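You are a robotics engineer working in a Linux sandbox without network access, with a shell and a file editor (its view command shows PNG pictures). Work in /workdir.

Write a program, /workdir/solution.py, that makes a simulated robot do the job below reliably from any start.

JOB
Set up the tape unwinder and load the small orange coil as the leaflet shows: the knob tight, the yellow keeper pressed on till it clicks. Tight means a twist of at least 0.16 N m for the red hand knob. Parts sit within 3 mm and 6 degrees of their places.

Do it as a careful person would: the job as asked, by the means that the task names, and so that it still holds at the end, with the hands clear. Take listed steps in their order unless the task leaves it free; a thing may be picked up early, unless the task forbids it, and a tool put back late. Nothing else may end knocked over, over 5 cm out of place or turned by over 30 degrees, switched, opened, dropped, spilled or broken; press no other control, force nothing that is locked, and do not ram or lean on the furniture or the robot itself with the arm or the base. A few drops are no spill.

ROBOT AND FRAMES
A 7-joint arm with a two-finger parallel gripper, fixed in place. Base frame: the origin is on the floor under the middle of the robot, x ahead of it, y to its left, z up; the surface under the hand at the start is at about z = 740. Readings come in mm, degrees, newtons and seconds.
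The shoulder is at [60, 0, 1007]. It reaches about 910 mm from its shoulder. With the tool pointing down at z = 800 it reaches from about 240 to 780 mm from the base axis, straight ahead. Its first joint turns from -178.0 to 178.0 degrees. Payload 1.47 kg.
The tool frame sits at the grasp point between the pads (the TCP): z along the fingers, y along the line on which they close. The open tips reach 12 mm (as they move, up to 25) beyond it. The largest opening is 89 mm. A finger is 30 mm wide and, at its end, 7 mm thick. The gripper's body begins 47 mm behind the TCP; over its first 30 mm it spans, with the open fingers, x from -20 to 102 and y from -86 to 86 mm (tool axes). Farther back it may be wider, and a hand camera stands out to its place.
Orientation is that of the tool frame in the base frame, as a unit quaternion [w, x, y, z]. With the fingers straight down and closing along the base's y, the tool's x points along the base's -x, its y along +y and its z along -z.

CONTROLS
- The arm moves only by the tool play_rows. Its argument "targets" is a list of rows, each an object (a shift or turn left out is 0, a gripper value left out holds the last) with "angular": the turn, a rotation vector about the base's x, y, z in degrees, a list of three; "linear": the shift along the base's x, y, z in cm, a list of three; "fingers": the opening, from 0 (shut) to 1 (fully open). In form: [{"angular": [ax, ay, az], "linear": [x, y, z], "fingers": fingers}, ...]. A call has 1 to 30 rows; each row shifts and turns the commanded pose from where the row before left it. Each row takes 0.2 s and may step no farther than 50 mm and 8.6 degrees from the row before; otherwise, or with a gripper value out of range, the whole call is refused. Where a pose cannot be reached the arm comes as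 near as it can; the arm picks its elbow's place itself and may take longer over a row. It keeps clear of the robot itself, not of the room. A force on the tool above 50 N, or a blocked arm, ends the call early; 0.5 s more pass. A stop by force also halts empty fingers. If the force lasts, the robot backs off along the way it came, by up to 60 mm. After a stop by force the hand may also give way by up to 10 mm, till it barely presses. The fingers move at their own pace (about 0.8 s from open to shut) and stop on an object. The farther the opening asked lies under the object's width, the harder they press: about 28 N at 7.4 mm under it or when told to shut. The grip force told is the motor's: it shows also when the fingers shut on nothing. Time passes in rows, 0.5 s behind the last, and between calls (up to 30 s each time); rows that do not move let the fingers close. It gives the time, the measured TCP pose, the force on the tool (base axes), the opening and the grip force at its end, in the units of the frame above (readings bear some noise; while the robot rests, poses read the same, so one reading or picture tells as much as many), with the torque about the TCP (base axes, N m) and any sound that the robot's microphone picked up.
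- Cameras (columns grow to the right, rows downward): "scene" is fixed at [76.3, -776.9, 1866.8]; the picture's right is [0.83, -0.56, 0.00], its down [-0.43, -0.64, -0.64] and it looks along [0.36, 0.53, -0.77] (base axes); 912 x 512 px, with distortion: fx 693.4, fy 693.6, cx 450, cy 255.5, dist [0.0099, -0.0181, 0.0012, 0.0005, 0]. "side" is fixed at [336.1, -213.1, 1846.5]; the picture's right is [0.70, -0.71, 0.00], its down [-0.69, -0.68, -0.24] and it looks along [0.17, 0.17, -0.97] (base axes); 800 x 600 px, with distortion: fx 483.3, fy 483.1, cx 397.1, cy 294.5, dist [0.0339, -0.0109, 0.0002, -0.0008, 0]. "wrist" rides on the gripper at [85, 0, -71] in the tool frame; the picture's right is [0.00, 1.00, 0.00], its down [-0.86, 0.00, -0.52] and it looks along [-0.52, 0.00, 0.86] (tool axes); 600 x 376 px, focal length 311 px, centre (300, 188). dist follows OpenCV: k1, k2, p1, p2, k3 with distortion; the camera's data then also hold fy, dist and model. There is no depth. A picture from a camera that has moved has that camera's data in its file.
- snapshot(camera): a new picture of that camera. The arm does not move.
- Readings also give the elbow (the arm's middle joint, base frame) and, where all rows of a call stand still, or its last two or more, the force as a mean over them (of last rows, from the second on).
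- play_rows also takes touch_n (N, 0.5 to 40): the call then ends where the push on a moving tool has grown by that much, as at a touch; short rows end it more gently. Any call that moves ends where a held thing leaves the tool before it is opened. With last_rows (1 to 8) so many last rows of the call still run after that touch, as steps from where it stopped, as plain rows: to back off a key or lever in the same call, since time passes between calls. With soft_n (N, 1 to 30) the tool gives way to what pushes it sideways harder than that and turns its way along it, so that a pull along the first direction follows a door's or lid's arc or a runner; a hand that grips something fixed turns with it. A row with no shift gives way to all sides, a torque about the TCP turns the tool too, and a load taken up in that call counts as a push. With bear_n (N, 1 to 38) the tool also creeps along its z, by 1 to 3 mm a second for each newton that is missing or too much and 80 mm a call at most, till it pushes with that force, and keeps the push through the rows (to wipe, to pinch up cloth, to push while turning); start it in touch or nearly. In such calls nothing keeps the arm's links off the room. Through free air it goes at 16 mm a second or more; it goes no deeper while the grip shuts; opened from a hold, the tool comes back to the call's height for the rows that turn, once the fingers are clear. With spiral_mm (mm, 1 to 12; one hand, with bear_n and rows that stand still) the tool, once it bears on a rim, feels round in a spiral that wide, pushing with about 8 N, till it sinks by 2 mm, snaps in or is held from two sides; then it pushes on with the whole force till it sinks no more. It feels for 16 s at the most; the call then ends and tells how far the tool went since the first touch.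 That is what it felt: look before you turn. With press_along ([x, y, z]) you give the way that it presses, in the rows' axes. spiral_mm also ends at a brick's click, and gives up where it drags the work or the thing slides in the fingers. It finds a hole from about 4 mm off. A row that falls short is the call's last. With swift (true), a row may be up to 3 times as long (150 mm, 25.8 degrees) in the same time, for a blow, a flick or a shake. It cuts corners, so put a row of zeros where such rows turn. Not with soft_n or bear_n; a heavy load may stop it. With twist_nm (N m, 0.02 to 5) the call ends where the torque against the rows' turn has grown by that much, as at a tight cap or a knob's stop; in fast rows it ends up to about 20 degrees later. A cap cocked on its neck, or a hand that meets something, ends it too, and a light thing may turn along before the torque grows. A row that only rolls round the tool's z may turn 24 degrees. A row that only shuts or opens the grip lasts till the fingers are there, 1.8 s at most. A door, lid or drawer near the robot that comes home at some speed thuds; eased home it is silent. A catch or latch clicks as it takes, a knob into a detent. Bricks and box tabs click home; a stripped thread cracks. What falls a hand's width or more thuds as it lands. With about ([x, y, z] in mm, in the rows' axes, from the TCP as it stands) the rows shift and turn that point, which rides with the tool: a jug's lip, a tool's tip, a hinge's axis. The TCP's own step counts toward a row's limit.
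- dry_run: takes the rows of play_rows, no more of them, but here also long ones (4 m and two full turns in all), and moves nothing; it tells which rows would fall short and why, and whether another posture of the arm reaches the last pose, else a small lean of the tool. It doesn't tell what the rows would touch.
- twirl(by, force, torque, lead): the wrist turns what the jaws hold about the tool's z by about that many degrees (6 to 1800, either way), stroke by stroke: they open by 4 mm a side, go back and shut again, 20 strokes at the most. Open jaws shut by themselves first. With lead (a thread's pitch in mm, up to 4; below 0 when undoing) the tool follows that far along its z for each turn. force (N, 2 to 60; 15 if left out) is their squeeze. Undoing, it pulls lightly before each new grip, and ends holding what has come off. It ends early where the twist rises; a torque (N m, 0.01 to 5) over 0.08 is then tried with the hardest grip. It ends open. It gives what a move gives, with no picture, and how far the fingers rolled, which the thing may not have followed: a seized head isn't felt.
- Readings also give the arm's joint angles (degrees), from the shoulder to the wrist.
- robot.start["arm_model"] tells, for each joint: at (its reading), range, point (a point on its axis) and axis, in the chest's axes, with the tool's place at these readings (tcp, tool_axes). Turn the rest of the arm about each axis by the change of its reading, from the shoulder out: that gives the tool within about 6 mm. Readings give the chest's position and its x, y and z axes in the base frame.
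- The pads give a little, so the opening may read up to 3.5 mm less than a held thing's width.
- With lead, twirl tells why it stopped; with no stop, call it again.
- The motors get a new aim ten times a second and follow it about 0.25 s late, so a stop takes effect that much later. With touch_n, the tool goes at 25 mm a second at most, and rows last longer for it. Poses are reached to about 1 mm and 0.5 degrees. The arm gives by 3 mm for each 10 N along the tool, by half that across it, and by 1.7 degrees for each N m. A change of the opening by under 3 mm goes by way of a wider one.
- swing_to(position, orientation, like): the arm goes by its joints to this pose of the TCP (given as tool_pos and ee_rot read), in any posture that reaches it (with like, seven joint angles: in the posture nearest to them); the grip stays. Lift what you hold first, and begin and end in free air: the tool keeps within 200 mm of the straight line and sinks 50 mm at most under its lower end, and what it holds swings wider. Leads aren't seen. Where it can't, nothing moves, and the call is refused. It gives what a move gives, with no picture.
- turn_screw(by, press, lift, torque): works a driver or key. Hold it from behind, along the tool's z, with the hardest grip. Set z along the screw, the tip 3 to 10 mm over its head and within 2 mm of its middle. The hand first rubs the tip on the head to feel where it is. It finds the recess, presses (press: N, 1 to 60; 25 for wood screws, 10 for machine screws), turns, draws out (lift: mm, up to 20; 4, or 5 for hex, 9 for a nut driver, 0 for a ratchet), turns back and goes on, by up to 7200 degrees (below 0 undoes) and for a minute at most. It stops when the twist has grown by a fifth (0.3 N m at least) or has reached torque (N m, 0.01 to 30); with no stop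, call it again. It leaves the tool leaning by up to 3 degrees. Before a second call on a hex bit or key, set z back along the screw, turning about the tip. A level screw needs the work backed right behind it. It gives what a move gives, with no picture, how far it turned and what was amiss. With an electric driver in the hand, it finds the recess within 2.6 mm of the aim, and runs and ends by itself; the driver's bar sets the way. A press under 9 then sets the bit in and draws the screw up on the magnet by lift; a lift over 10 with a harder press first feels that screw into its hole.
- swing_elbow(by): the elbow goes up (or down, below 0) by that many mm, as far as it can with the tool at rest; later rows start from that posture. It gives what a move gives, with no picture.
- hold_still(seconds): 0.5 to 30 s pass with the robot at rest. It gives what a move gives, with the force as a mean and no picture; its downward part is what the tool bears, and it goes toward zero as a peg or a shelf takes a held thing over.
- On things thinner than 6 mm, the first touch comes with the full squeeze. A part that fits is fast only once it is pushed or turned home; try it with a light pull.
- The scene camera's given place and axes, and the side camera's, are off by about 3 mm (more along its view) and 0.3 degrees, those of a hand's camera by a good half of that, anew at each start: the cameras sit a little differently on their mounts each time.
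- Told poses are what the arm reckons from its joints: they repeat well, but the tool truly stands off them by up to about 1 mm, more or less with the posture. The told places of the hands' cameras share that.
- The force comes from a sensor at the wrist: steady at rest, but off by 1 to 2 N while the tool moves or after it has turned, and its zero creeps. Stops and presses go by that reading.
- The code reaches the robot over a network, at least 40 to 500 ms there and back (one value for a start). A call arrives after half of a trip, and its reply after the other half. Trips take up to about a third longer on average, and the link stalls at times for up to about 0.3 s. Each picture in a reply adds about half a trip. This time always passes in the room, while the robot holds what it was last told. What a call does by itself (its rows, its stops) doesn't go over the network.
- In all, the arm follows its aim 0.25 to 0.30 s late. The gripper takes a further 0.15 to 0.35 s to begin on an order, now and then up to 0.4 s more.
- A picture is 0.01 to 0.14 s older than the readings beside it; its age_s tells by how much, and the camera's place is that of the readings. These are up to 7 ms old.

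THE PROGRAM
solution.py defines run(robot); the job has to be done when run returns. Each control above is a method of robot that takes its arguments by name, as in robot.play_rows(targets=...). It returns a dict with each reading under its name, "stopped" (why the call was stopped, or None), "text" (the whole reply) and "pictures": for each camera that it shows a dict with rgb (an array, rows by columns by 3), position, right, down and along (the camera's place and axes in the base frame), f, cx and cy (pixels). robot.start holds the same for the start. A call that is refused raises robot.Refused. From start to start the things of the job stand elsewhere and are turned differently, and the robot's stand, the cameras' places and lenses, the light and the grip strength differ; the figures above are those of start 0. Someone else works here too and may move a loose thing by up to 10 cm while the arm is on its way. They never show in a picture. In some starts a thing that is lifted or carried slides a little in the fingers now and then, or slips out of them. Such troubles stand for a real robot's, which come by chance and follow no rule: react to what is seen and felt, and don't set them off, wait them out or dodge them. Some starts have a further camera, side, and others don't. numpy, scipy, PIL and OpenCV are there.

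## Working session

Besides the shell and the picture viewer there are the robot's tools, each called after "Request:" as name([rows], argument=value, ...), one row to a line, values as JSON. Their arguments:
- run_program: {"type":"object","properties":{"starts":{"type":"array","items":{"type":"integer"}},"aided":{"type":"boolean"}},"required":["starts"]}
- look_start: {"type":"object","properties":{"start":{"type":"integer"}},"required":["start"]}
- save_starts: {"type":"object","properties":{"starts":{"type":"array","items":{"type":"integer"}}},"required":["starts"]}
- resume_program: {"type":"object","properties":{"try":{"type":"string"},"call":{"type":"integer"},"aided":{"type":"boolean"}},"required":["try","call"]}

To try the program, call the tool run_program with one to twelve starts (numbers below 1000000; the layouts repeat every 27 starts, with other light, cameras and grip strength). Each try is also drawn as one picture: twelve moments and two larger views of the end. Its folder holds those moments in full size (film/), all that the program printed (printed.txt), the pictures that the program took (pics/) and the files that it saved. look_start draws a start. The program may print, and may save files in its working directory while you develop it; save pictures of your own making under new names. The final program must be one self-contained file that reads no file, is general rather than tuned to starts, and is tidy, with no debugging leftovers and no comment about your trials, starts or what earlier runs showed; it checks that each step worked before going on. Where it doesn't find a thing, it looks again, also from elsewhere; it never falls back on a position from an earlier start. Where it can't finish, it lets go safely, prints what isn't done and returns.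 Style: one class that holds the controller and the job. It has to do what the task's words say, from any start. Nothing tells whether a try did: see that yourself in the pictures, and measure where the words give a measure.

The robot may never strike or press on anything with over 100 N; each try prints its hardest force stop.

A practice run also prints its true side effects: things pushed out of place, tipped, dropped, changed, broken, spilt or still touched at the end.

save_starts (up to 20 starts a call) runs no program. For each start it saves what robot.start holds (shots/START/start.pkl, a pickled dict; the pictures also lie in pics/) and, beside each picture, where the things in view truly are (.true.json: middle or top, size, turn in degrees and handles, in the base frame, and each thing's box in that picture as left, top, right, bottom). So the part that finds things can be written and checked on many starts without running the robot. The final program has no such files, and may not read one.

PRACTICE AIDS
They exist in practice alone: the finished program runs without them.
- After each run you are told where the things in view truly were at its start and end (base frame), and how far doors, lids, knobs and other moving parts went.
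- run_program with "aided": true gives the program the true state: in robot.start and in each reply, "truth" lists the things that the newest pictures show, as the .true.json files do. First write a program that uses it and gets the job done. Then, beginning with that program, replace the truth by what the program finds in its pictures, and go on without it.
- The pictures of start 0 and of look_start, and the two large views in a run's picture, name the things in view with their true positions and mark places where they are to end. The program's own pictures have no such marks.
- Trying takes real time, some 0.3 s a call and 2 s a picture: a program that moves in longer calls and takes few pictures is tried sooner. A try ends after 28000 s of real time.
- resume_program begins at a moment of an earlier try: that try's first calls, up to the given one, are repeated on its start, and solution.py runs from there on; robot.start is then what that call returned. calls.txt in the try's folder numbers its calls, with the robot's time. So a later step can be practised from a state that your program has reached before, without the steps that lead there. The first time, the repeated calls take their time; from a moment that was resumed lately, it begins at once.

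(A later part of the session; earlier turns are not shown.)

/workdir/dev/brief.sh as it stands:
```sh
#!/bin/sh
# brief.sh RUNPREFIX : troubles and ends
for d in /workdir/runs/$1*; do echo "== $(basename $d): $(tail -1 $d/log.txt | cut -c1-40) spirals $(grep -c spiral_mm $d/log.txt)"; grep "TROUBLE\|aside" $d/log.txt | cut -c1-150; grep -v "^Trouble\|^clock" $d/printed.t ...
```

```bash
cd /workdir; cat dev/src/d_move.py dev/src/e_plan.py; sh dev/build.sh dev/x_slip2.py; python3 -c "import solution"
```

```text
    # ---------------------------------------------------------------- the arm

    def forward(self, joints):
        """The tool's pose at some joint angles, and a point and the axis of each joint."""
        start = self.robot.start
        model, chest = start["arm_model"], np.array(start["chest axes"])
        pose, places, axes = np.eye(4), [], []
        for angle, point, axis in zip(joints - model["at"], model["point"], model["axis"]):
            point, axis = start["chest position"] + point @ chest, axis @ chest
            places.append(pose[:3, :3] @ point + pose[:3, 3])
            axes.append(pose[:3, :3] @ axis)
            step = turn(axis / np.linalg.norm(axis), angle)
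            step[:3, 3] = point - step[:3, :3] @ point
            pose = pose @ step
        return pose @ self.first_pose, np.array(places), np.array(axes)

    @staticmethod
    def difference(start, goal):
        """The shift and the rotation vector from one pose to another."""
        spin = cv2.Rodrigues(goal[:3, :3] @ start[:3, :3].T)[0].ravel()
        return goal[:3, 3] - start[:3, 3], np.degrees(spin)

    def posture(self, goal, seed=None):
        """Joint angles that come nearest to a pose, with the elbow up unless a seed is given."""
        if seed is None:
            bearing = heading(goal[:3, 3] - 200 * goal[:3, 2])
            roll = (bearing - heading(goal[:3, 1]) - 90 + 180) % 360 - 180
            seed = [bearing, 10, 0, 95, 0, 70, roll]
        joints = np.array(seed, float)
        low, high = np.minimum(JOINT_LIMITS[0], joints), np.maximum(JOINT_LIMITS[1], joints)
        for _ in range(30):
            pose, places, axes = self.forward(joints)
            move, spin = self.difference(pose, goal)
            error = np.r_[move, 4 * spin]
            if np.linalg.norm(error) < 0.5:
                break
            rates = np.c_[np.radians(np.cross(axes, pose[:3, 3] - places)), 4 * axes].T
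            rates[:, 2] = 0
            step = rates.T @ np.linalg.solve(rates @ rates.T + 0.02 * np.eye(6), error)
            joints = np.clip(joints + step * min(1, 25 / np.abs(step).max()), low, high)
        return Record(joints=joints, places=places, reached=np.linalg.norm(error) < 1.0)

    def hand_points(self, tool, opening):
        """Points all over the fingers and the hand."""
        return np.vstack([carry(tool, HAND_POINTS)]
                         + [carry(finger, FINGER_POINTS) for finger in self.fingers(tool, opening)])

    def in_the_way(self, points, others, margin):
        """A thing that the points would come too near when lowered into place, or None."""
        for other in others:
            model = SHAPES[other.kind]
            corners = carry(other.pose, model.corners)
            near = points[(points < corners.max(0) + margin).all(1)
                          & (points[:, :2] > corners[:, :2].min(0) - margin).all(1)]
            if len(near) and self.hidden(model, other.pose, near, near + 500 * Z, -margin).any():
                return other
        return None

    def command(self, control, **arguments):
        """Calls a control of the robot, and notes what was heard and whether a load was lost."""
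        try:
            self.reading = getattr(self.robot, control)(**arguments)
        except self.robot.Refused as refusal:
            raise RuntimeError(f"the robot refused to move: {refusal}") from refusal
        self.clicked |= bool(re.search("heard.*(snap|click)", self.reading["text"]))
        if self.held and self.reading["width"] < self.held.width - 5:
            lost = self.held.thing
            lost.pose, lost.state, self.held = self.tool @ self.held.pose, "lost", None
            raise RuntimeError(f"the {lost.kind} slipped out of the fingers")
        return self.reading["stopped"]

    def follow(self, poses, pace=45.0, opening=None, **guards):
        """Moves in straight lines through some poses; tells what stopped it, if anything did."""
        rows, last = [], self.tool
        for pose in poses:
            move, spin = self.difference(last, pose)
            count = int(max(np.linalg.norm(move) / pace, np.linalg.norm(spin) / 8.0)) + 1
            rows += [{"linear": (move / count / 10).tolist(), "angular": (spin / count).tolist()}] * count
            last = pose
        if opening is not None:
            rows[0] = dict(rows[0], fingers=min(opening / 89.0, 1.0))
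        for first in range(0, len(rows), 30):
            stopped = self.command("play_rows", targets=rows[first:first + 30], **guards)
            if stopped:
                return stopped
        return None

    def set_fingers(self, opening):
        """Opens the fingers to a width, or shuts them on what is between them."""
        self.command("play_rows", targets=[{"fingers": min(opening / 89.0, 1.0)}])

    def route(self, goal, opening):
        """The lowest clear way to a pose: straight up, across by the joints and straight down."""
        start, joints = self.tool, np.array(self.reading["joint angles"])
        others = [t for t in self.things if t.state not in ("held", "lost")]
        load = self.hand_points(np.eye(4), max(opening, self.reading["width"]))
        if self.held:
            load = np.r_[load, carry(self.held.pose, cloud(SHAPES[self.held.thing.kind], 10))]
        for level, arch in ROUTES:
            ends = [shift(z=max(0, TABLE + level - carry(pose, load)[:, 2].min())) @ pose
                    for pose in (start, goal)]
            first, last = self.posture(ends[0], joints).joints, self.posture(ends[1]).joints
            fold = arch * (FOLDED - (first + last) / 2) * (0, 1, 0, 1, 1, 1, 0)
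            span = (np.abs(last - first) + 2 * np.abs(fold)).max()
            count = int(max(np.linalg.norm(self.difference(*ends)[0]) / 28, span / 5.2)) + 2
            shares = 0.5 - 0.5 * np.cos(np.pi * np.arange(count + 1) / count)
            way = [self.forward(first + share * (last - first) + np.sin(np.pi * share) * fold)[0]
                   for share in shares]
            sweep = (carry(pose, load) for pose in way)
            if all(points[:, 2].min() > TABLE + 45 and not self.in_the_way(points, others, 16)
                   for points in sweep):
                return way + [goal]
        raise RuntimeError("there is no clear way for the hand")

    def travel(self, goal, opening=None):
        """Takes the hand to a pose in free air, over whatever is on the table."""
        for _ in range(3):
            way = self.route(goal, opening or 0.0)
            if opening is not None and way[0][2, 3] > self.tool[2, 3] + 3:
                self.follow(way[:1])
            stopped = self.follow(way, opening=opening)
            if stopped and "left the tool" not in stopped:
                raise RuntimeError(f"the arm was stopped on its way: {stopped}")
            if abs(self.reading["joint angles"][2]) > 25:
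                self.command("swing_elbow", by=150)
            move, spin = self.difference(self.tool, goal)
            if np.linalg.norm(move) < 6 and np.linalg.norm(spin) < 3:
                return
        raise RuntimeError("the arm does not get to where it has to be")

    def look(self):
        """Takes a picture with the hand camera, once the arm has come to rest."""
        self.command("hold_still", seconds=0.5)
        return self.digest(self.robot.snapshot(camera="wrist")["pictures"]["wrist"])

    def viewpoint(self, point, distance, tilt, roll=0.0):
        """The tool's pose at which the camera faces a point from a distance."""
        pose = turn(Z, heading(point) + roll) @ turn(Y, -tilt) @ DOWN
        return shift(*point - carry(pose @ self.bracket, distance * Z)) @ pose

    # ---------------------------------------------------------------- planning

    def others(self, *apart):
        """The things whose place is known, apart from the given ones."""
        return [thing for thing in self.things if thing.state not in ("held", "lost")
                and not any(thing is one for one in apart)]

    @staticmethod
    def lean(pose):
        """How far a pose's z axis is off the vertical."""
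        return float(np.degrees(np.arccos(min(abs(pose[2, 2]), 1.0))))

    def grips(self, thing):
        """The ways to pinch a thing as it lies, the best first."""
        bed = self.bed(thing.kind, thing.pose)
        slope = bed @ shift(*-bed[:3, 3])
        level = np.linalg.inv(slope) @ thing.pose
        upright = abs(level[2, 2]) > 0.7
        foot = carry(level, SHAPES[thing.kind].corners)[:, 2].min()
        options = []
        for way in (GRIPS if upright else LYING_GRIPS).get(thing.kind, []):
            contact = np.linspace(*carry(level, way.ends), 21)
            across, along = level[:3, :3] @ way.across, contact[-1] - contact[0]
            length = np.linalg.norm(along)
            spots = contact[0] + np.outer([0] if upright else np.arange(-12, length + 13, 2.5), along / length)
            tip = self.tip(way.width)
            for side, tilt, spot in itertools.product((90, -90), TILTS, spots):
                tool = turn(Z, heading(across) + side) @ turn(Y, -tilt) @ DOWN
                end = spot + 10 * tool[:3, 2]
                end[2] = foot + way.floor + 15 * abs(tool[2, 0])
                tool[:3, 3] = end - tip * tool[:3, 2]
                on_pad = carry(np.linalg.inv(tool), contact)
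                share = np.mean((np.abs(on_pad[:, 0]) < 14.5) & (on_pad[:, 2] < tip - 0.5))
                cost = way.cost + abs(tilt) + 50 * (1 - share) + self.strain(slope @ tool)
                if share >= 0.3 and cost < np.inf:
                    options.append(Record(tool=slope @ tool, width=way.width, cost=cost))
        return sorted(options, key=lambda option: option.cost)

    def strain(self, tool):
        """The cost of a pose to the arm, stretched out or rolled far: infinite if out of reach."""
        wrist = tool[:3, 3] - 247 * tool[:3, 2] - self.shoulder
        along = wrist @ tool[:3, 2]
        reach = np.hypot(along, np.linalg.norm(wrist - along * tool[:3, 2]) - 76)
        roll = abs((heading(wrist) - heading(tool[:3, 1]) + 90) % 360 - 180)
        if reach > 647 or roll > 145 or tool[2, 2] > -0.2:
            return np.inf
        return 0.1 * roll + 0.3 * max(0, roll - 100) + 2 * max(0, reach - 622)

    def tightness(self, tool, opening, others):
        """The cost of the little room that the hand has at a pose: infinite if it won't fit."""
        points = self.hand_points(tool, opening)
        body = points[:len(HAND_POINTS)]
        if body[:, 2].min() < TABLE + 9 or points[:, 2].min() < TABLE + 0.3:
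            return np.inf
        cost = 0
        for margin, price in MARGINS:
            if not self.in_the_way(points, others, margin):
                break
            cost = price
        if cost == np.inf or (cost and self.in_the_way(body, others, 3.0)):
            return np.inf
        arm = self.posture(tool)
        links = np.linspace(arm.places[3], arm.places[5], 8)
        if (not arm.reached or links[:, 2].min() < TABLE + 70 or self.in_the_way(links, others, 62)
                or not self.posture(shift(z=HOVER) @ tool, arm.joints).reached):
            return np.inf
        return cost

    def best_placing(self, hold, width, targets, others, limit=np.inf):
        """The cheapest of some targets for a part that sits in the hand at hold."""
        back, best, patience = np.linalg.inv(hold), None, 0
        ways = [(target.cost + self.strain(target.pose @ back), target) for target in targets
                if self.lean(target.pose @ back) < target.lean]
        for cost, target in sorted(ways, key=lambda way: way[0]):
            if cost + patience >= limit:
                break
            cost += self.tightness(target.pose @ back, width + RELEASE, others)
            patience += 2 * (best is not None)
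            if cost < limit:
                best, limit = Record(**{**vars(target), "cost": cost}), cost
        return best

    def choose(self, thing, targets, others=None):
        """The best grip on a thing with which it can be brought to one of some targets."""
        others = self.others(thing) if others is None else others
        best, limit, patience = None, np.inf, 0
        for option in self.grips(thing):
            if option.cost + patience >= limit:
                break
            hold = np.linalg.inv(option.tool) @ thing.pose
            for play, price in ((14, 0), (7, 20)):
                tight = price + self.tightness(option.tool, option.width + play, others)
                if tight <= 40:
                    break
            cost = option.cost + tight
            if cost < limit:
                placing = self.best_placing(hold, option.width, targets, others, limit - cost)
                patience += 3 * (best is not None)
                if placing or not targets:
                    limit = cost + (placing.cost if placing else 0)
                    best = Record(hold=hold, width=option.width, opening=option.width + play,
                                  placing=placing, cost=limit)
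        return best

    def free_spots(self, thing, rest=UPRIGHT):
        """Poses for a thing on free table, where the hand can get at it from straight above.

        Unless it is to stand upright, it points in a direction in which the wrist can tip it up.
        """
        free = self.table.copy()
        for other in self.others(thing):
            spots = self.cells(carry(other.pose, SHAPES[other.kind].corners))
            cv2.fillConvexPoly(free, cv2.convexHull(spots), 0)
        cv2.circle(free, self.cells(self.base.pose[:3, 3]).tolist(), int(125 / CELL), 0, -1)
        grid = np.array(list(itertools.product(range(300, 720, 30), range(-600, 601, 30))))
        column, row = self.cells(grid).T
        size = np.linalg.norm(SHAPES[thing.kind].corners[:, :2], axis=1).max()
        room = cv2.distanceTransform(free, cv2.DIST_L2, 5)[row, column] * CELL - size
        reach = np.linalg.norm(grid - self.shoulder[:2], axis=1)
        tipped = rest is not UPRIGHT
        close = tipped and abs(rest[2, 2] - thing.pose[2, 2]) < 0.7
        cost = (0.05 * np.linalg.norm(grid - thing.pose[:2, 3], axis=1) + 0.5 * np.maximum(0, 80 - room)
                + (0.2 * np.abs(reach - 400) if close else 0.05 * np.abs(reach - 560)))
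        cost[(room < 35) | (reach < 330) | (reach > 655)] = np.inf
        yaws, spins = range(0, 360, 20), [0]
        if tipped:
            yaws, spins = range(-60, 61, 30), range(0, 360, KINDS[thing.kind].period or 360)
        resting, targets = self.resting(thing.kind, rest), []
        for _ in range(5):
            spot, price = grid[np.argmin(cost)], cost.min()
            if price == np.inf:
                break
            targets += [Record(pose=shift(*spot) @ turn(Z, heading(spot) + yaw) @ resting @ turn(Z, spin),
                               cost=price + 0.3 * abs(yaw) * tipped, lean=72, entry=0)
                        for yaw, spin in itertools.product(yaws, spins)]
            cost[np.linalg.norm(grid - spot, axis=1) < 100] = np.inf
        return targets
1604 solution.py
```

Request:
run_program(starts=[48,50,52,53], aided=true)

```text
start 48: the program ran to its end; ended at 982 s after 509 calls; force stops 0; side effects: none; picture: runs/023_start48/film.png
truly, at the start (base frame, mm): thrust bearing middle [377.0, -250.0, 748.0], turned -7.0 degrees; coil plate middle [676.0, 36.0, 758.0], turned 4.0 degrees; centring pin middle [408.0, -597.0, 757.0], turned 104.0 degrees; centring pin middle [583.0, -389.0, 757.0], turned -57.0 degrees; centring pin middle [714.0, -420.0, 757.0], turned 76.0 degrees; small orange tape coil middle [696.0, -580.0, 751.0], turned 101.0 degrees; three-armed coil retainer middle [698.0, 307.0, 749.0], turned 140.0 degrees; white guide roller middle [727.0, -228.0, 755.0], turned 104.0 degrees; white guide roller middle [345.0, -450.0, 755.0], turned 121.0 degrees; red hand knob middle [407.0, -178.0, 749.0], turned -45.0 degrees; yellow roller keeper middle [693.0, -179.0, 747.0], turned 70.0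 degrees
truly, at the end (base frame, mm): thrust bearing middle [560.0, -159.0, 760.0], turned 26.0 degrees; coil plate middle [560.0, -160.0, 786.0], turned 30.0 degrees; centring pin middle [607.0, -160.0, 785.0], turned 150.0 degrees; centring pin middle [537.0, -120.0, 785.0], turned -57.0 degrees; centring pin middle [536.0, -201.0, 785.0], turned 76.0 degrees; small orange tape coil middle [560.0, -160.0, 787.0], turned 85.0 degrees; three-armed coil retainer middle [552.0, -145.0, 813.0], turned 26.0 degrees; white guide roller middle [547.0, -310.0, 787.0], turned 133.0 degrees; white guide roller middle [573.0, -310.0, 787.0], turned 166.0 degrees; red hand knob middle [560.0, -160.0, 832.0], turned -25.0 degrees; yellow roller keeper middle [560.0, -310.0, 810.0], turned -90.0 degrees; leaflet middle [915.0, -281.0, 873.0], turned -90.0 degrees
The job is done.
clock 982.0 pictures 104

start 50: the program ran to its end; ended at 3187 s after 1846 calls; force stops 0; side effects: none; picture: runs/023_start50/film.png
truly, at the start (base frame, mm): thrust bearing middle [681.0, -385.0, 748.0], turned -164.0 degrees; coil plate middle [475.0, 41.0, 758.0], turned 105.0 degrees; centring pin middle [387.0, -328.0, 757.0], turned -124.0 degrees; centring pin middle [559.0, -480.0, 757.0], turned -51.0 degrees; centring pin middle [425.0, -351.0, 757.0], turned -108.0 degrees; small orange tape coil middle [534.0, -689.0, 751.0], turned 176.0 degrees; three-armed coil retainer middle [623.0, 261.0, 749.0], turned 172.0 degrees; white guide roller middle [658.0, -163.0, 755.0], turned -24.0 degrees; white guide roller middle [699.0, -215.0, 755.0], turned 112.0 degrees; red hand knob middle [655.0, -80.0, 749.0], turned -66.0 degrees; yellow roller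 keeper middle [445.0, -250.0, 747.0], turned 122.0 degrees; leaflet middle [837.0, -106.0, 873.0], turned -89.0 degrees
truly, at the end (base frame, mm): thrust bearing middle [560.0, -160.0, 760.0], turned -151.0 degrees; coil plate middle [560.0, -160.0, 786.0], turned 30.0 degrees; centring pin middle [450.0, 30.0, 747.0], turned 93.0 degrees; centring pin middle [559.0, -480.0, 757.0], turned -51.0 degrees; centring pin middle [425.0, -351.0, 757.0], turned -108.0 degrees; small orange tape coil middle [534.0, -689.0, 751.0], turned 176.0 degrees; three-armed coil retainer middle [623.0, 261.0, 749.0], turned 172.0 degrees; white guide roller middle [359.0, -450.0, 755.0], turned -76.0 degrees; white guide roller middle [699.0, -215.0, 755.0], turned 112.0 degrees; red hand knob middle [652.0, 48.0, 749.0], turned -81.0 degrees; yellow roller keeper middle [445.0, -250.0, 747.0], turned 122.0 degrees; leaflet middle [837.0, -106.0, 873.0], turned -89.0 degrees
Not done: place the pin, place the pin, place the pin, line up the plate, place the coil, line up the coil, place the retainer, line up the retainer, place the knob, tighten the knob, place the roller, place the roller, place the keeper.
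clock 3186.9 pictures 361

start 52: the program ran to its end; ended at 1299 s after 673 calls; force stops 0; side effects: none; picture: runs/023_start52/film.png
truly, at the start (base frame, mm): thrust bearing middle [412.0, -69.0, 748.0], turned -56.0 degrees; coil plate middle [579.0, 230.0, 758.0], turned 92.0 degrees; centring pin middle [670.0, 23.0, 757.0], turned 128.0 degrees; centring pin middle [448.0, -146.0, 757.0], turned 148.0 degrees; centring pin middle [602.0, -410.0, 757.0], turned 15.0 degrees; small orange tape coil middle [695.0, -290.0, 751.0], turned -90.0 degrees; three-armed coil retainer middle [567.0, 503.0, 749.0], turned -149.0 degrees; white guide roller middle [573.0, -237.0, 755.0], turned 38.0 degrees; white guide roller middle [700.0, -46.0, 755.0], turned 150.0 degrees; red hand knob middle [372.0, 169.0, 749.0], turned -76.0 degrees; yellow roller keeper middle [332.0, -268.0, 747.0], turned 81.0 degrees
truly, at the end (base frame, mm): thrust bearing middle [560.0, 40.0, 760.0], turned -46.0 degrees; coil plate middle [560.0, 40.0, 786.0], turned 29.0 degrees; centring pin middle [537.0, 81.0, 785.0], turned 90.0 degrees; centring pin middle [607.0, 39.0, 785.0], turned 161.0 degrees; centring pin middle [535.0, 0.0, 785.0], turned 59.0 degrees; small orange tape coil middle [560.0, 40.0, 787.0], turned -91.0 degrees; three-armed coil retainer middle [551.0, 26.0, 813.0], turned 148.0 degrees; white guide roller middle [573.0, -110.0, 787.0], turned 67.0 degrees; white guide roller middle [547.0, -110.0, 787.0], turned 137.0 degrees; red hand knob middle [560.0, 40.0, 832.0], turned 39.0 degrees; yellow roller keeper middle [560.0, -110.0, 810.0], turned 90.0 degrees; leaflet middle [875.0, 86.0, 873.0], turned -80.0 degrees
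The job is done.
clock 1298.9 pictures 138

start 53: the program ran to its end; ended at 1414 s after 690 calls; force stops 0; side effects: none; picture: runs/023_start53/film.png
truly, at the start (base frame, mm): thrust bearing middle [737.0, 21.0, 748.0], turned -100.0 degrees; coil plate middle [563.0, 316.0, 758.0], turned 15.0 degrees; centring pin middle [755.0, -147.0, 757.0], turned 88.0 degrees; centring pin middle [332.0, -103.0, 757.0], turned -67.0 degrees; centring pin middle [452.0, -64.0, 757.0], turned -128.0 degrees; small orange tape coil middle [624.0, -257.0, 751.0], turned 2.0 degrees; three-armed coil retainer middle [631.0, 548.0, 749.0], turned 3.0 degrees; white guide roller middle [681.0, -63.0, 755.0], turned -107.0 degrees; white guide roller middle [650.0, -454.0, 755.0], turned 149.0 degrees; red hand knob middle [419.0, 44.0, 749.0], turned -61.0 degrees; yellow roller keeper middle [488.0, -193.0, 747.0], turned -128.0 degrees
truly, at the end (base frame, mm): thrust bearing middle [560.0, 41.0, 760.0], turned -102.0 degrees; coil plate middle [560.0, 41.0, 786.0], turned 29.0 degrees; centring pin middle [541.0, 68.0, 783.0], turned -152.0 degrees; centring pin middle [535.0, 0.0, 785.0], turned -37.0 degrees; centring pin middle [607.0, 39.0, 785.0], turned -112.0 degrees; small orange tape coil middle [560.0, 40.0, 787.0], turned 88.0 degrees; three-armed coil retainer middle [577.0, 40.0, 813.0], turned -91.0 degrees; white guide roller middle [547.0, -110.0, 787.0], turned -123.0 degrees; white guide roller middle [572.0, -110.0, 787.0], turned -166.0 degrees; red hand knob middle [560.0, 40.0, 832.0], turned -142.0 degrees; yellow roller keeper middle [560.0, -110.0, 810.0], turned -90.0 degrees; leaflet middle [916.0, 28.0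, 873.0], turned -93.0 degrees
The job is done.
clock 1414.2 pictures 150
```

```bash
cd /workdir; sh dev/brief.sh 023 | cut -c1-130 | head -120
```

```text
== 023_start48: [509 982s] END spirals 0
[146 230s] TAKE coil (696.0,-580.5,740.0) y142 t0.0 aside
[197 307s] TROUBLE the fingers did not get hold of the retainer
[228 363s] TROUBLE the retainer slipped out of the fingers
[281 446s] TROUBLE the knob slipped out of the fingers
[301 487s] TAKE knob (507.9,-194.7,816.0) y-164 t0.0 aside
[301 487s] TAKE knob (507.9,-194.7,816.0) y-164 t0.0 aside
[301 487s] TAKE knob (507.9,-194.7,816.0) y-164 t0.0 aside
[328 546s] TAKE knob (299.9,-360.2,758.0) y160 t0.0 aside
[328 546s] TAKE knob (299.9,-360.2,758.0) y160 t0.0 aside
[350 585s] TAKE knob (590.8,61.7,757.4) y-20 t90.0 aside
[465 907s] TROUBLE the keeper slipped out of the fingers
The job is done.
== 023_start50: [1846 3187s] END spirals 0
[57 125s] TAKE knob (654.8,-79.8,740.0) y25 t0.0 aside
[70 148s] TROUBLE the knob slipped out of the fingers
[91 193s] TAKE roller (657.6,-162.9,740.0) y-0 t0.0 aside
[124 278s] TROUBLE the plate slipped out of the fingers
[145 318s] TAKE plate (544.4,-74.5,789.7) y7 t30.1 aside
[205 428s] TROUBLE the pin slipped out of the fingers
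[225 466s] TAKE pin (520.0,-126.4,783.0) y-63 t90.0 aside
[225 466s] TAKE pin (520.0,-126.4,783.0) y-63 t90.0 aside
[249 529s] TAKE pin (433.3,28.7,747.0) y4 t90.0 aside
[249 529s] TAKE pin (433.3,28.7,747.0) y4 t90.0 aside
[270 567s] TAKE pin (434.0,28.5,747.0) y5 t90.0 aside
[270 567s] TAKE pin (434.0,28.5,747.0) y5 t90.0 aside
[291 603s] TAKE pin (432.7,28.5,747.0) y4 t90.0 aside
[291 603s] TAKE pin (432.7,28.5,747.0) y4 t90.0 aside
[312 639s] TAKE pin (433.4,28.8,747.0) y3 t90.0 aside
[312 639s] TAKE pin (433.4,28.8,747.0) y3 t90.0 aside
[333 675s] TAKE pin (433.1,28.9,747.0) y3 t90.0 aside
[333 675s] TAKE pin (433.1,28.9,747.0) y3 t90.0 aside
[354 712s] TAKE pin (433.1,28.5,747.0) y4 t90.0 aside
[354 712s] TAKE pin (433.1,28.5,747.0) y4 t90.0 aside
[375 748s] TAKE pin (433.3,29.3,747.0) y3 t90.0 aside
[375 748s] TAKE pin (433.3,29.3,747.0) y3 t90.0 aside
[396 784s] TAKE pin (432.9,29.3,747.0) y3 t90.0 aside
[396 784s] TAKE pin (432.9,29.3,747.0) y3 t90.0 aside
[417 820s] TAKE pin (433.2,29.1,747.0) y3 t90.0 aside
[417 820s] TAKE pin (433.2,29.1,747.0) y3 t90.0 aside
[438 857s] TAKE pin (433.0,28.9,747.0) y3 t90.0 aside
[438 857s] TAKE pin (433.0,28.9,747.0) y3 t90.0 aside
[459 893s] TAKE pin (433.3,28.8,747.0) y4 t90.0 aside
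[459 893s] TAKE pin (433.3,28.8,747.0) y4 t90.0 aside
[480 928s] TAKE pin (433.1,28.8,747.0) y4 t90.0 aside
[480 928s] TAKE pin (433.1,28.8,747.0) y4 t90.0 aside
[501 964s] TAKE pin (432.9,28.3,747.0) y4 t90.0 aside
[501 964s] TAKE pin (432.9,28.3,747.0) y4 t90.0 aside
[522 998s] TAKE pin (432.9,29.3,747.0) y3 t90.0 aside
[522 998s] TAKE pin (432.9,29.3,747.0) y3 t90.0 aside
[543 1033s] TAKE pin (433.3,28.6,747.0) y3 t90.0 aside
[543 1033s] TAKE pin (433.3,28.6,747.0) y3 t90.0 aside
[564 1068s] TAKE pin (432.6,29.2,747.0) y4 t90.0 aside
[564 1068s] TAKE pin (432.6,29.2,747.0) y4 t90.0 aside
[585 1104s] TAKE pin (433.2,28.8,747.0) y4 t90.0 aside
[585 1104s] TAKE pin (433.2,28.8,747.0) y4 t90.0 aside
[606 1139s] TAKE pin (433.1,28.9,747.0) y3 t90.0 aside
[606 1139s] TAKE pin (433.1,28.9,747.0) y3 t90.0 aside
[627 1174s] TAKE pin (433.4,28.5,747.0) y4 t90.0 aside
[627 1174s] TAKE pin (433.4,28.5,747.0) y4 t90.0 aside
[648 1209s] TAKE pin (433.0,29.1,747.0) y4 t90.0 aside
[648 1209s] TAKE pin (433.0,29.1,747.0) y4 t90.0 aside
[669 1244s] TAKE pin (432.7,28.9,747.0) y4 t90.0 aside
[669 1244s] TAKE pin (432.7,28.9,747.0) y4 t90.0 aside
[690 1279s] TAKE pin (433.1,29.0,747.0) y4 t90.0 aside
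[690 1279s] TAKE pin (433.1,29.0,747.0) y4 t90.0 aside
[711 1314s] TAKE pin (432.9,28.9,747.0) y4 t90.0 aside
[711 1314s] TAKE pin (432.9,28.9,747.0) y4 t90.0 aside
[732 1349s] TAKE pin (433.2,29.2,747.0) y3 t90.0 aside
[732 1349s] TAKE pin (433.2,29.2,747.0) y3 t90.0 aside
[753 1383s] TAKE pin (432.7,29.0,747.0) y3 t90.0 aside
[753 1383s] TAKE pin (432.7,29.0,747.0) y3 t90.0 aside
[774 1417s] TAKE pin (433.2,29.7,747.0) y3 t90.0 aside
[774 1417s] TAKE pin (433.2,29.7,747.0) y3 t90.0 aside
[795 1450s] TAKE pin (432.4,28.9,747.0) y4 t90.0 aside
[795 1450s] TAKE pin (432.4,28.9,747.0) y4 t90.0 aside
[816 1484s] TAKE pin (433.0,29.6,747.0) y3 t90.0 aside
[816 1484s] TAKE pin (433.0,29.6,747.0) y3 t90.0 aside
[837 1518s] TAKE pin (433.1,28.7,747.0) y4 t90.0 aside
[837 1518s] TAKE pin (433.1,28.7,747.0) y4 t90.0 aside
[858 1553s] TAKE pin (433.5,29.3,747.0) y3 t90.0 aside
[858 1553s] TAKE pin (433.5,29.3,747.0) y3 t90.0 aside
[879 1587s] TAKE pin (433.9,29.6,747.0) y3 t90.0 aside
[879 1587s] TAKE pin (433.9,29.6,747.0) y3 t90.0 aside
[900 1621s] TAKE pin (433.1,28.9,747.0) y3 t90.0 aside
[900 1621s] TAKE pin (433.1,28.9,747.0) y3 t90.0 aside
[921 1654s] TAKE pin (433.4,28.5,747.0) y4 t90.0 aside
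[921 1654s] TAKE pin (433.4,28.5,747.0) y4 t90.0 aside
[942 1688s] TAKE pin (433.5,28.7,747.0) y3 t90.0 aside
[942 1688s] TAKE pin (433.5,28.7,747.0) y3 t90.0 aside
[963 1722s] TAKE pin (433.1,29.7,747.0) y3 t90.0 aside
[963 1722s] TAKE pin (433.1,29.7,747.0) y3 t90.0 aside
[984 1756s] TAKE pin (434.1,29.1,747.0) y3 t90.0 aside
[984 1756s] TAKE pin (434.1,29.1,747.0) y3 t90.0 aside
[1005 1789s] TAKE pin (433.6,29.1,747.0) y4 t90.0 aside
[1005 1789s] TAKE pin (433.6,29.1,747.0) y4 t90.0 aside
[1026 1823s] TAKE pin (433.7,29.1,747.0) y3 t90.0 aside
[1026 1823s] TAKE pin (433.7,29.1,747.0) y3 t90.0 aside
[1047 1858s] TAKE pin (433.8,29.4,747.0) y3 t90.0 aside
[1047 1858s] TAKE pin (433.8,29.4,747.0) y3 t90.0 aside
[1068 1892s] TAKE pin (433.0,29.0,747.0) y4 t90.0 aside
[1068 1892s] TAKE pin (433.0,29.0,747.0) y4 t90.0 aside
[1089 1926s] TAKE pin (433.0,29.3,747.0) y4 t90.0 aside
[1089 1926s] TAKE pin (433.0,29.3,747.0) y4 t90.0 aside
[1110 1960s] TAKE pin (433.3,28.9,747.0) y4 t90.0 aside
[1110 1960s] TAKE pin (433.3,28.9,747.0) y4 t90.0 aside
[1131 1995s] TAKE pin (432.4,29.3,747.0) y3 t90.0 aside
[1131 1995s] TAKE pin (432.4,29.3,747.0) y3 t90.0 aside
[1152 2029s] TAKE pin (432.4,28.6,747.0) y4 t90.0 aside
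[1152 2029s] TAKE pin (432.4,28.6,747.0) y4 t90.0 aside
[1173 2062s] TAKE pin (433.6,28.2,747.0) y5 t90.0 aside
[1173 2062s] TAKE pin (433.6,28.2,747.0) y5 t90.0 aside
[1194 2097s] TAKE pin (434.1,28.9,747.0) y3 t90.0 aside
[1194 2097s] TAKE pin (434.1,28.9,747.0) y3 t90.0 aside
[1215 2131s] TAKE pin (433.5,29.0,747.0) y4 t90.0 aside
[1215 2131s] TAKE pin (433.5,29.0,747.0) y4 t90.0 aside
[1236 2165s] TAKE pin (433.2,28.7,747.0) y4 t90.0 aside
[1236 2165s] TAKE pin (433.2,28.7,747.0) y4 t90.0 aside
[1257 2200s] TAKE pin (432.4,28.9,747.0) y2 t90.0 aside
[1257 2200s] TAKE pin (432.4,28.9,747.0) y2 t90.0 aside
```

```bash
cd /workdir; sh dev/seg.sh 023_start50 225 272 170 | head -90; cat dev/seg.sh dev/key.sh; cat dev/t_loc.py | head -40
```

```text
[225 466s] look 51 (520.5,-22.9,912.0) y-3 t19.8
[225 466s] LOCATE pin (520.0,-126.4,783.0) y-63 t90.0 0.71; (512.4,-125.2,786.8) y1 t14.3 0.05; (528.2,-97.9,826.7) y-2 t25.7 -0.01 est-true [-0.5 0.6 -0. ] tilt 90
[225 466s] TAKE pin (520.0,-126.4,783.0) y-63 t90.0 aside
[225 466s] took False
[225 466s] TAKE pin (520.0,-126.4,783.0) y-63 t90.0 aside
[226 491s] 28 (511.0,-109.2,877.1) y117 t0.4 w 20.5 F [-0.3 0.2 -0.1] 
[228 492s] look 52 (511.0,-109.1,877.1) y117 t0.4
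[228 492s] fit pin (8, 8, 0, 0, 0, 20) (519.7,-127.1,783.0) y-58 t90.0 d [-0.3 -0.7 -0. ] score 0.62 shown 1.00 est-true [-0.7 -0.1 -0. ] tilt 90 
[228 492s] fit pin (8, 8, 0, 0, 0, 20) (504.7,-96.9,783.0) y113 t90.0 d [-0.2 -0.4 -0. ] score 0.47 shown 1.00 est-true [-0.8 0.1 -0. ] tilt 90 
[229 494s] 2 (511.0,-109.2,844.3) y116 t0.3 w 20.5 F [-0.1 0. 0.1] 
[230 496s] 1 {'touch_n': 5} (510.6,-108.8,807.6) y116 t0.2 w 20.5 F [0. 0. 0.2] 
[231 497s] 1 {'touch_n': 5} (511.1,-109.2,802.4) y116 t0.2 w 20.5 F [ 0.1 -0.2 -0.1] 
[232 499s] 1 (510.9,-109.3,802.3) y116 t0.1 w 13.5 F [-0.1 -0.1 -0.1] 
[234 500s] look 53 (510.9,-109.3,802.3) y116 t0.1
[234 500s] fit pin (4, 4, 0, 0, 0, s) (519.1,-127.1,783.0) y114 t90.0 d [-0.6 0. -0. ] score 0.65 shown 0.63 est-true [-0.2 -0. -0. ] tilt 90 
[234 500s] fit pin (4, 4, 0, 0, 0, s) (504.2,-96.2,783.0) y115 t90.0 d [-0.6 0.9 -0. ] score 0.37 shown 0.63 est-true [-0.6 0.7 -0. ] tilt 90 
[235 503s] 4 (511.2,-109.4,832.4) y116 t0.1 w 13.5 F [ 0. 0. -0.7] 
[235 503s] took True
[235 503s] PUT pin
[236 509s] 29 (452.5,30.4,780.3) y4 t0.2 w 13.5 F [ 0.5 0.1 -0.5] 
[236 509s] put at (433.3,28.9,747.0) y4 t90.0 10
[238 511s] look 54 (452.5,30.4,780.6) y4 t0.2
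[238 511s] fit pin (0.1, 0.1, 0.1, 0, 0, 0) (433.0,29.4,761.3) y-26 t89.9 d [-0. -0. 0.] score 0.61 shown 0.63 est-true [0.7 0.6 0.3] tilt 90 
[238 511s] fit pin (0.7, 0.3, 9, 0.5, 10, 0.5) (432.9,29.4,761.1) y1 t89.0 d [-0. -0. -0.2] score 0.67 shown 0.63 est-true [0.6 0.5 0.4] tilt 90 
[238 511s] fit pin (3, 0.3, 5, 0.5, 5, 2) (432.5,29.2,760.7) y-1 t89.4 d [-0.5 -0.3 -0.5] score 0.68 shown 0.63 est-true [ 0.2 0.4 -0.1] tilt 90 
[238 511s] fit pin (8, 0.5, 9, 0.5, 20, 4) (432.3,29.0,760.6) y-3 t89.6 d [-0.7 -0.4 -0.7] score 0.68 shown 0.63 est-true [-0. 0.4 -0.3] tilt 90 
[239 513s] 1 (452.2,29.0,777.4) y4 t0.3 w 13.5 F [-0.1 0. -0.5] 
[240 514s] 2 {'touch_n': 4} (453.8,30.2,770.8) y4 t0.3 w 13.5 F [ 0.1 -0.1 -0.4] 
[241 516s] 1 {'touch_n': 3} (453.0,29.7,766.3) y4 t0.3 w 13.5 F [-0.3 0.1 0.7] TOUCH
[242 518s] 1 (453.0,29.7,766.3) y4 t0.3 w 21.6 F [-0.1 0. 0.2] 
[243 519s] 4 (452.6,29.9,796.3) y4 t0.3 w 21.6 F [ 0.1 -0.2 -0.2] 
[244 520s] 2 (452.1,29.9,840.8) y4 t0.4 w 21.6 F [-0.2 0.2 -0.3] 
[246 522s] look 55 (452.3,30.0,841.0) y4 t0.3
[246 522s] fit pin (8, 8, 0, 0, 0, 20) (433.3,28.7,747.0) y4 t90.0 d [-0.2 -0.1 -0. ] score 0.65 shown 1.00 est-true [-0. -0. -0.] tilt 90 
[246 522s] fit pin (8, 8, 0, 0, 0, 20) (467.1,31.3,747.0) y5 t90.0 d [ 0.2 0.3 -0. ] score 0.48 shown 1.00 est-true [ 0.4 0. -0. ] tilt 90 
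[247 527s] 15 (571.1,-153.3,899.7) y34 t9.7 w 88.8 F [-0.1 0.3 -0.2] 
[249 529s] look 56 (571.1,-153.3,899.5) y34 t9.7
[249 529s] fit hole (2, 2, 0, 0, 0, 0) (607.2,-159.9,768.5) y0 t0.0 d [-0. -0.1 -0. ] score 0.99 shown 1.00 
[249 529s] fit pin (2, 2, 0, 0, 0, 0) (609.2,-161.9,768.5) y0 t0.0 d [ 2. -2.1 0. ] score 0.16 shown 1.00 est-true [ 159.2 -191.9 38.2] tilt 90 
[249 529s] fit hole (2, 2, 0, 0, 0, 0) (536.7,-119.1,768.5) y0 t0.0 d [-0. -0. -0.] score 0.98 shown 1.00 
[249 529s] fit pin (2, 2, 0, 0, 0, 0) (534.6,-116.9,768.5) y0 t0.0 d [-2.1 2.3 0. ] score 0.11 shown 1.00 est-true [ 84.6 -146.9 38.3] tilt 90 
[249 529s] fit hole (2, 2, 0, 0, 0, 0) (536.6,-200.6,768.5) y0 t0.0 d [-0.1 -0.1 0. ] score 0.99 shown 1.00 
[249 529s] fit pin (2, 2, 0, 0, 0, 0) (534.3,-198.9,768.5) y0 t0.0 d [-2.4 1.6 0. ] score 0.11 shown 1.00 est-true [109.3 152.1 28.2] tilt 0 
[249 529s] fit hole (2, 2, 0, 0, 0, 0) (607.2,-160.1,768.5) y-4 t0.0 d [ 0. 3. -0.] score 0.95 shown 1.00 
[249 529s] fit pin (2, 2, 0, 0, 0, 0) (606.7,-163.1,768.5) y-4 t0.0 d [-0.4 -0. 0. ] score 0.12 shown 1.00 est-true [ 156.7 -193.1 38.2] tilt 90 
[249 529s] fit hole (2, 2, 0, 0, 0, 0) (537.0,-119.0,768.5) y-4 t0.0 d [-2.7 -1.4 0. ] score 0.95 shown 1.00 
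[249 529s] fit pin (2, 2, 0, 0, 0, 0) (541.1,-115.8,768.5) y-4 t0.0 d [ 1.5 1.7 -0. ] score 0.11 shown 1.00 est-true [ 91.1 -145.8 38.3] tilt 90 
[249 529s] fit hole (2, 2, 0, 0, 0, 0) (536.4,-200.4,768.5) y-4 t0.0 d [ 2.4 -1.6 -0. ] score 0.94 shown 1.00 
[249 529s] fit pin (2, 2, 0, 0, 0, 0) (533.7,-198.8,768.5) y-4 t0.0 d [-0.3 0. 0. ] score 0.13 shown 1.00 est-true [108.7 152.2 28.2] tilt 0 
[249 529s] fit hole (2, 2, 0, 0, 0, 0) (607.2,-159.6,768.5) y4 t0.0 d [ 0.1 -3.1 0. ] score 0.96 shown 1.00 
[249 529s] fit pin (2, 2, 0, 0, 0, 0) (606.0,-154.7,768.5) y4 t0.0 d [-1.1 1.8 -0. ] score 0.16 shown 1.00 est-true [ 156. -184.7 38.2] tilt 90 
[249 529s] fit hole (2, 2, 0, 0, 0, 0) (536.5,-119.3,768.5) y4 t0.0 d [ 2.5 1.6 -0. ] score 0.94 shown 1.00 
[249 529s] fit pin (2, 2, 0, 0, 0, 0) (533.8,-121.1,768.5) y4 t0.0 d [-0.2 -0.2 0. ] score 0.11 shown 1.00 est-true [ 83.8 -151.1 38.3] tilt 90 
[249 529s] fit hole (2, 2, 0, 0, 0, 0) (536.9,-200.7,768.5) y4 t0.0 d [-2.7 1.3 0. ] score 0.94 shown 1.00 
[249 529s] fit pin (2, 2, 0, 0, 0, 0) (540.0,-202.3,768.5) y4 t0.0 d [ 0.4 -0.2 -0. ] score 0.11 shown 1.00 est-true [115. 148.7 28.2] tilt 0 
[249 529s] fit hole (2, 2, 0, 0, 0, 0) (606.4,-167.2,768.5) y-8 t0.0 d [-0.4 -0.9 0. ] score 0.11 shown 1.00 
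[249 529s] fit pin (2, 2, 0, 0, 0, 0) (606.8,-164.4,768.5) y-8 t0.0 d [-0. 2. -0.] score 0.09 shown 1.00 est-true [ 156.8 -194.4 38.2] tilt 90 
[249 529s] fit hole (2, 2, 0, 0, 0, 0) (543.5,-116.1,768.5) y-8 t0.0 d [ 0.9 0.1 -0. ] score 0.13 shown 1.00 
[249 529s] fit pin (2, 2, 0, 0, 0, 0) (542.1,-115.3,768.5) y-8 t0.0 d [-0.5 0.9 0. ] score 0.13 shown 1.00 est-true [ 92.1 -145.3 38.3] tilt 90 
[249 529s] fit hole (2, 2, 0, 0, 0, 0) (530.4,-196.5,768.5) y-8 t0.0 d [-0.9 0.4 0. ] score 0.13 shown 1.00 
[249 529s] fit pin (2, 2, 0, 0, 0, 0) (533.3,-198.4,768.5) y-8 t0.0 d [ 2. -1.5 -0. ] score 0.12 shown 1.00 est-true [108.3 152.6 28.2] tilt 0 
[249 529s] fit hole (2, 2, 0, 0, 0, 0) (607.2,-152.5,768.5) y8 t0.0 d [ 0.4 0.8 -0. ] score 0.11 shown 1.00 
[249 529s] fit pin (2, 2, 0, 0, 0, 0) (606.3,-152.4,768.5) y8 t0.0 d [-0.5 0.8 -0. ] score 0.08 shown 1.00 est-true [ 156.3 -182.4 38.2] tilt 90 
[249 529s] fit hole (2, 2, 0, 0, 0, 0) (530.8,-123.2,768.5) y8 t0.0 d [-0.5 -0.5 0. ] score 0.14 shown 1.00 
[249 529s] fit pin (2, 2, 0, 0, 0, 0) (529.8,-122.2,768.5) y8 t0.0 d [-1.5 0.6 0. ] score 0.08 shown 1.00 est-true [ 79.8 -152.2 38.3] tilt 90 
[249 529s] fit hole (2, 2, 0, 0, 0, 0) (542.8,-204.5,768.5) y8 t0.0 d [ 0.2 -1.1 0. ] score 0.15 shown 1.00 
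[249 529s] fit pin (2, 2, 0, 0, 0, 0) (541.2,-201.7,768.5) y8 t0.0 d [-1.4 1.7 0. ] score 0.10 shown 1.00 est-true [116.2 149.3 28.2] tilt 0 
[249 529s] fit hole (2, 2, 0, 0, 0, 0) (606.7,-168.6,768.5) y-12 t0.0 d [ 0.5 1. -0. ] score 0.08 shown 1.00 
[249 529s] fit pin (2, 2, 0, 0, 0, 0) (605.5,-170.5,768.5) y-12 t0.0 d [-0.7 -0.9 0. ] score 0.08 shown 1.00 est-true [ 155.5 -200.5 38.2] tilt 90 
[249 529s] fit hole (2, 2, 0, 0, 0, 0) (544.9,-116.0,768.5) y-12 t0.0 d [-0.9 -0.8 0. ] score 0.10 shown 1.00 
[249 529s] fit pin (2, 2, 0, 0, 0, 0) (545.6,-114.5,768.5) y-12 t0.0 d [-0.1 0.6 0. ] score 0.06 shown 1.00 est-true [ 95.6 -144.5 38.3] tilt 90 
[249 529s] fit hole (2, 2, 0, 0, 0, 0) (529.9,-195.7,768.5) y-12 t0.0 d [ 1.1 -0.9 -0. ] score 0.10 shown 1.00 
[249 529s] fit pin (2, 2, 0, 0, 0, 0) (527.8,-195.1,768.5) y-12 t0.0 d [-1. -0.3 0. ] score 0.10 shown 1.00 est-true [102.8 155.9 28.2] tilt 0 
[249 529s] fit hole (2, 2, 0, 0, 0, 0) (606.9,-150.4,768.5) y12 t0.0 d [ 0.7 -0.4 -0. ] score 0.09 shown 1.00 
[249 529s] fit pin (2, 2, 0, 0, 0, 0) (605.4,-148.9,768.5) y12 t0.0 d [-0.8 1.1 -0. ] score 0.13 shown 1.00 est-true [ 155.4 -178.9 38.2] tilt 90 
[249 529s] fit hole (2, 2, 0, 0, 0, 0) (529.9,-123.7,768.5) y12 t0.0 d [ 1.1 1.1 -0. ] score 0.13 shown 1.00 
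[249 529s] fit pin (2, 2, 0, 0, 0, 0) (527.5,-124.0,768.5) y12 t0.0 d [-1.3 0.9 0. ] score 0.08 shown 1.00 est-true [ 77.5 -154. 38.3] tilt 90 
[249 529s] fit hole (2, 2, 0, 0, 0, 0) (543.4,-205.5,768.5) y12 t0.0 d [-2.3 -1. 0. ] score 0.14 shown 1.00 
[249 529s] fit pin (2, 2, 0, 0, 0, 0) (546.1,-205.8,768.5) y12 t0.0 d [ 0.4 -1.3 0. ] score 0.11 shown 1.00 est-true [121.1 145.2 28.2] tilt 0 
[249 529s] fit hole (2, 2, 0, 0, 0, 0) (605.1,-172.3,768.5) y-16 t0.0 d [-0.3 0.5 -0. ] score 0.07 shown 1.00 
[249 529s] fit pin (2, 2, 0, 0, 0, 0) (605.6,-171.0,768.5) y-16 t0.0 d [ 0.1 1.8 -0. ] score 0.09 shown 1.00 est-true [180.6 180. 28.2] tilt 0 
[249 529s] fit hole (2, 2, 0, 0, 0, 0) (548.0,-113.7,768.5) y-16 t0.0 d [-0.9 0.5 0. ] score 0.06 shown 1.00 
[249 529s] fit pin (2, 2, 0, 0, 0, 0) (549.5,-113.3,768.5) y-16 t0.0 d [ 0.6 0.9 -0. ] score 0.07 shown 1.00 est-true [ 99.5 -143.3 38.3] tilt 90 
[249 529s] fit hole (2, 2, 0, 0, 0, 0) (526.6,-192.4,768.5) y-16 t0.0 d [ 0.1 0.1 -0. ] score 0.05 shown 1.00 
[249 529s] fit pin (2, 2, 0, 0, 0, 0) (526.6,-192.2,768.5) y-16 t0.0 d [ 0.2 0.3 -0. ] score 0.07 shown 1.00 est-true [101.6 158.8 28.2] tilt 0 
[249 529s] fit hole (2, 2, 0, 0, 0, 0) (604.2,-146.5,768.5) y16 t0.0 d [-1.2 0.3 0. ] score 0.07 shown 1.00 
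[249 529s] fit pin (2, 2, 0, 0, 0, 0) (607.0,-147.3,768.5) y16 t0.0 d [ 1.5 -0.4 -0. ] score 0.09 shown 1.00 est-true [ 157. -177.3 38.3] tilt 90 
[249 529s] fit hole (2, 2, 0, 0, 0, 0) (526.2,-127.0,768.5) y16 t0.0 d [-0.2 0.2 0. ] score 0.09 shown 1.00 
[249 529s] fit pin (2, 2, 0, 0, 0, 0) (526.4,-125.7,768.5) y16 t0.0 d [-0. 1.4 -0. ] score 0.06 shown 1.00 est-true [ 76.4 -155.7 38.3] tilt 90 
[249 529s] fit hole (2, 2, 0, 0, 0, 0) (549.1,-204.7,768.5) y16 t0.0 d [ 0.2 0.7 -0. ] score 0.11 shown 1.00 
#!/bin/sh
# seg.sh RUN FROM TO : condensed log between call numbers
awk -v a=$2 -v b=$3 '{n=substr($1,2)+0} n>=a&&n<=b' /workdir/runs/$1/log.txt | sed 's/ J \[[^]]*\]//; s/stopped in row [0-9]*: the force on the tool changed.*/TOUCH/; s/; the commanded pose.*//; s/np.float64([0-9.]*)/s/; s/  */ /g' | cut -c1-${4:-190}
#!/bin/sh
# key.sh RUN FROMCALL N : key events
awk -v a=$2 '{n=substr($1,2)+0} n>=a' /workdir/runs/$1/log.txt | grep "DROP\|TROUBLE\|LOCATE\|TAKE\|took\|put at\|SQUARE" | sed 's/; ([^;]*;[^;]* est-true/ est-true/; s/ [0-9]*s\]/]/; s/\.[0-9],/,/g; s/  */ /g' | awk '/TAKE/{t=$0;next} /took False/{next} /took True/{print t;next} /TROUBLE/{if(t)print t; t=""} {print}' | uniq | cut -c1-150 | head -$3
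from v import *
import re,os
def state(u,v,run):
    e=v.extra; u.mount=e['mount']; u.table_tint=e['tint']; u.things=[Record(**t) for t in e['things']]
    if run<'018':
        for t in u.things:
            if t.kind=='keeper' and t.pose is not None and not getattr(t,'dropped',0): t.pose=t.pose@turn(Z,90)
    u.base=u.part('base')
def setup(run):
    u=mk(); st=pickle.load(open(f'/workdir/runs/{run}/v00.pkl','rb'))['extra']['start']; u=Unwinder(Record(start=st))
    v=load(u,run,'v12'); state(u,v,run); u.views=[load(u,run,f'v{i:02d}') for i in range(7)]; u.find_table(); return u
if __name__=='__main__':
  for run in sorted(os.path.basename(p) for p in glob.glob('/workdir/runs/'+sys.argv[1])):
    u=setup(run)
    for l in open(f'/workdir/runs/{run}/log.txt'):
        m=re.search(r'DROP (\w+) (\d+) (\[.*?\]) (\d+)',l)
        if not m or (len(sys.argv)>2 and m[1] not in sys.argv[2:]): continue
        kind,n,c,tilt=m[1],int(m[2]),np.array(eval(m[3])),int(m[4]); out=f'{run[9:]} {kind} v{n} z{c[2]:.0f} t{tilt}:'
        for k in (0,3):
            vs=[load(u,run,f'v{n+k+i:02d}') for i in range(3)]; state(u,vs[0],run)
            tr=[t for t in vs[1].truth+vs[0].truth+vs[2].truth if NAMES.get(t['name'])==kind]; c=np.array(min(tr,key=lambda t:np.linalg.norm(t['centre']-c))['centre'])
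            t0=time.time(); f=u.locate(kind,vs,u.others(),f[:1] if k else [])
            if not f: out+=' | none'; continue
            d=carry(f[0].pose,SHAPES[kind].middle)-c
            out+=f" | {'OK ' if np.linalg.norm(d)<4.5 else 'BAD'} {d.round().astype(int).tolist()} t{np.degrees(np.arccos(np.clip(f[0].pose[2,2],-1,1))):.0f} {f[0].rank:.2f}"+(f' 2nd {f[1].rank:.2f}' if len(f)>1 else '')+f' {time.time()-t0:.0f}s'
        print(out,flush=True)
```

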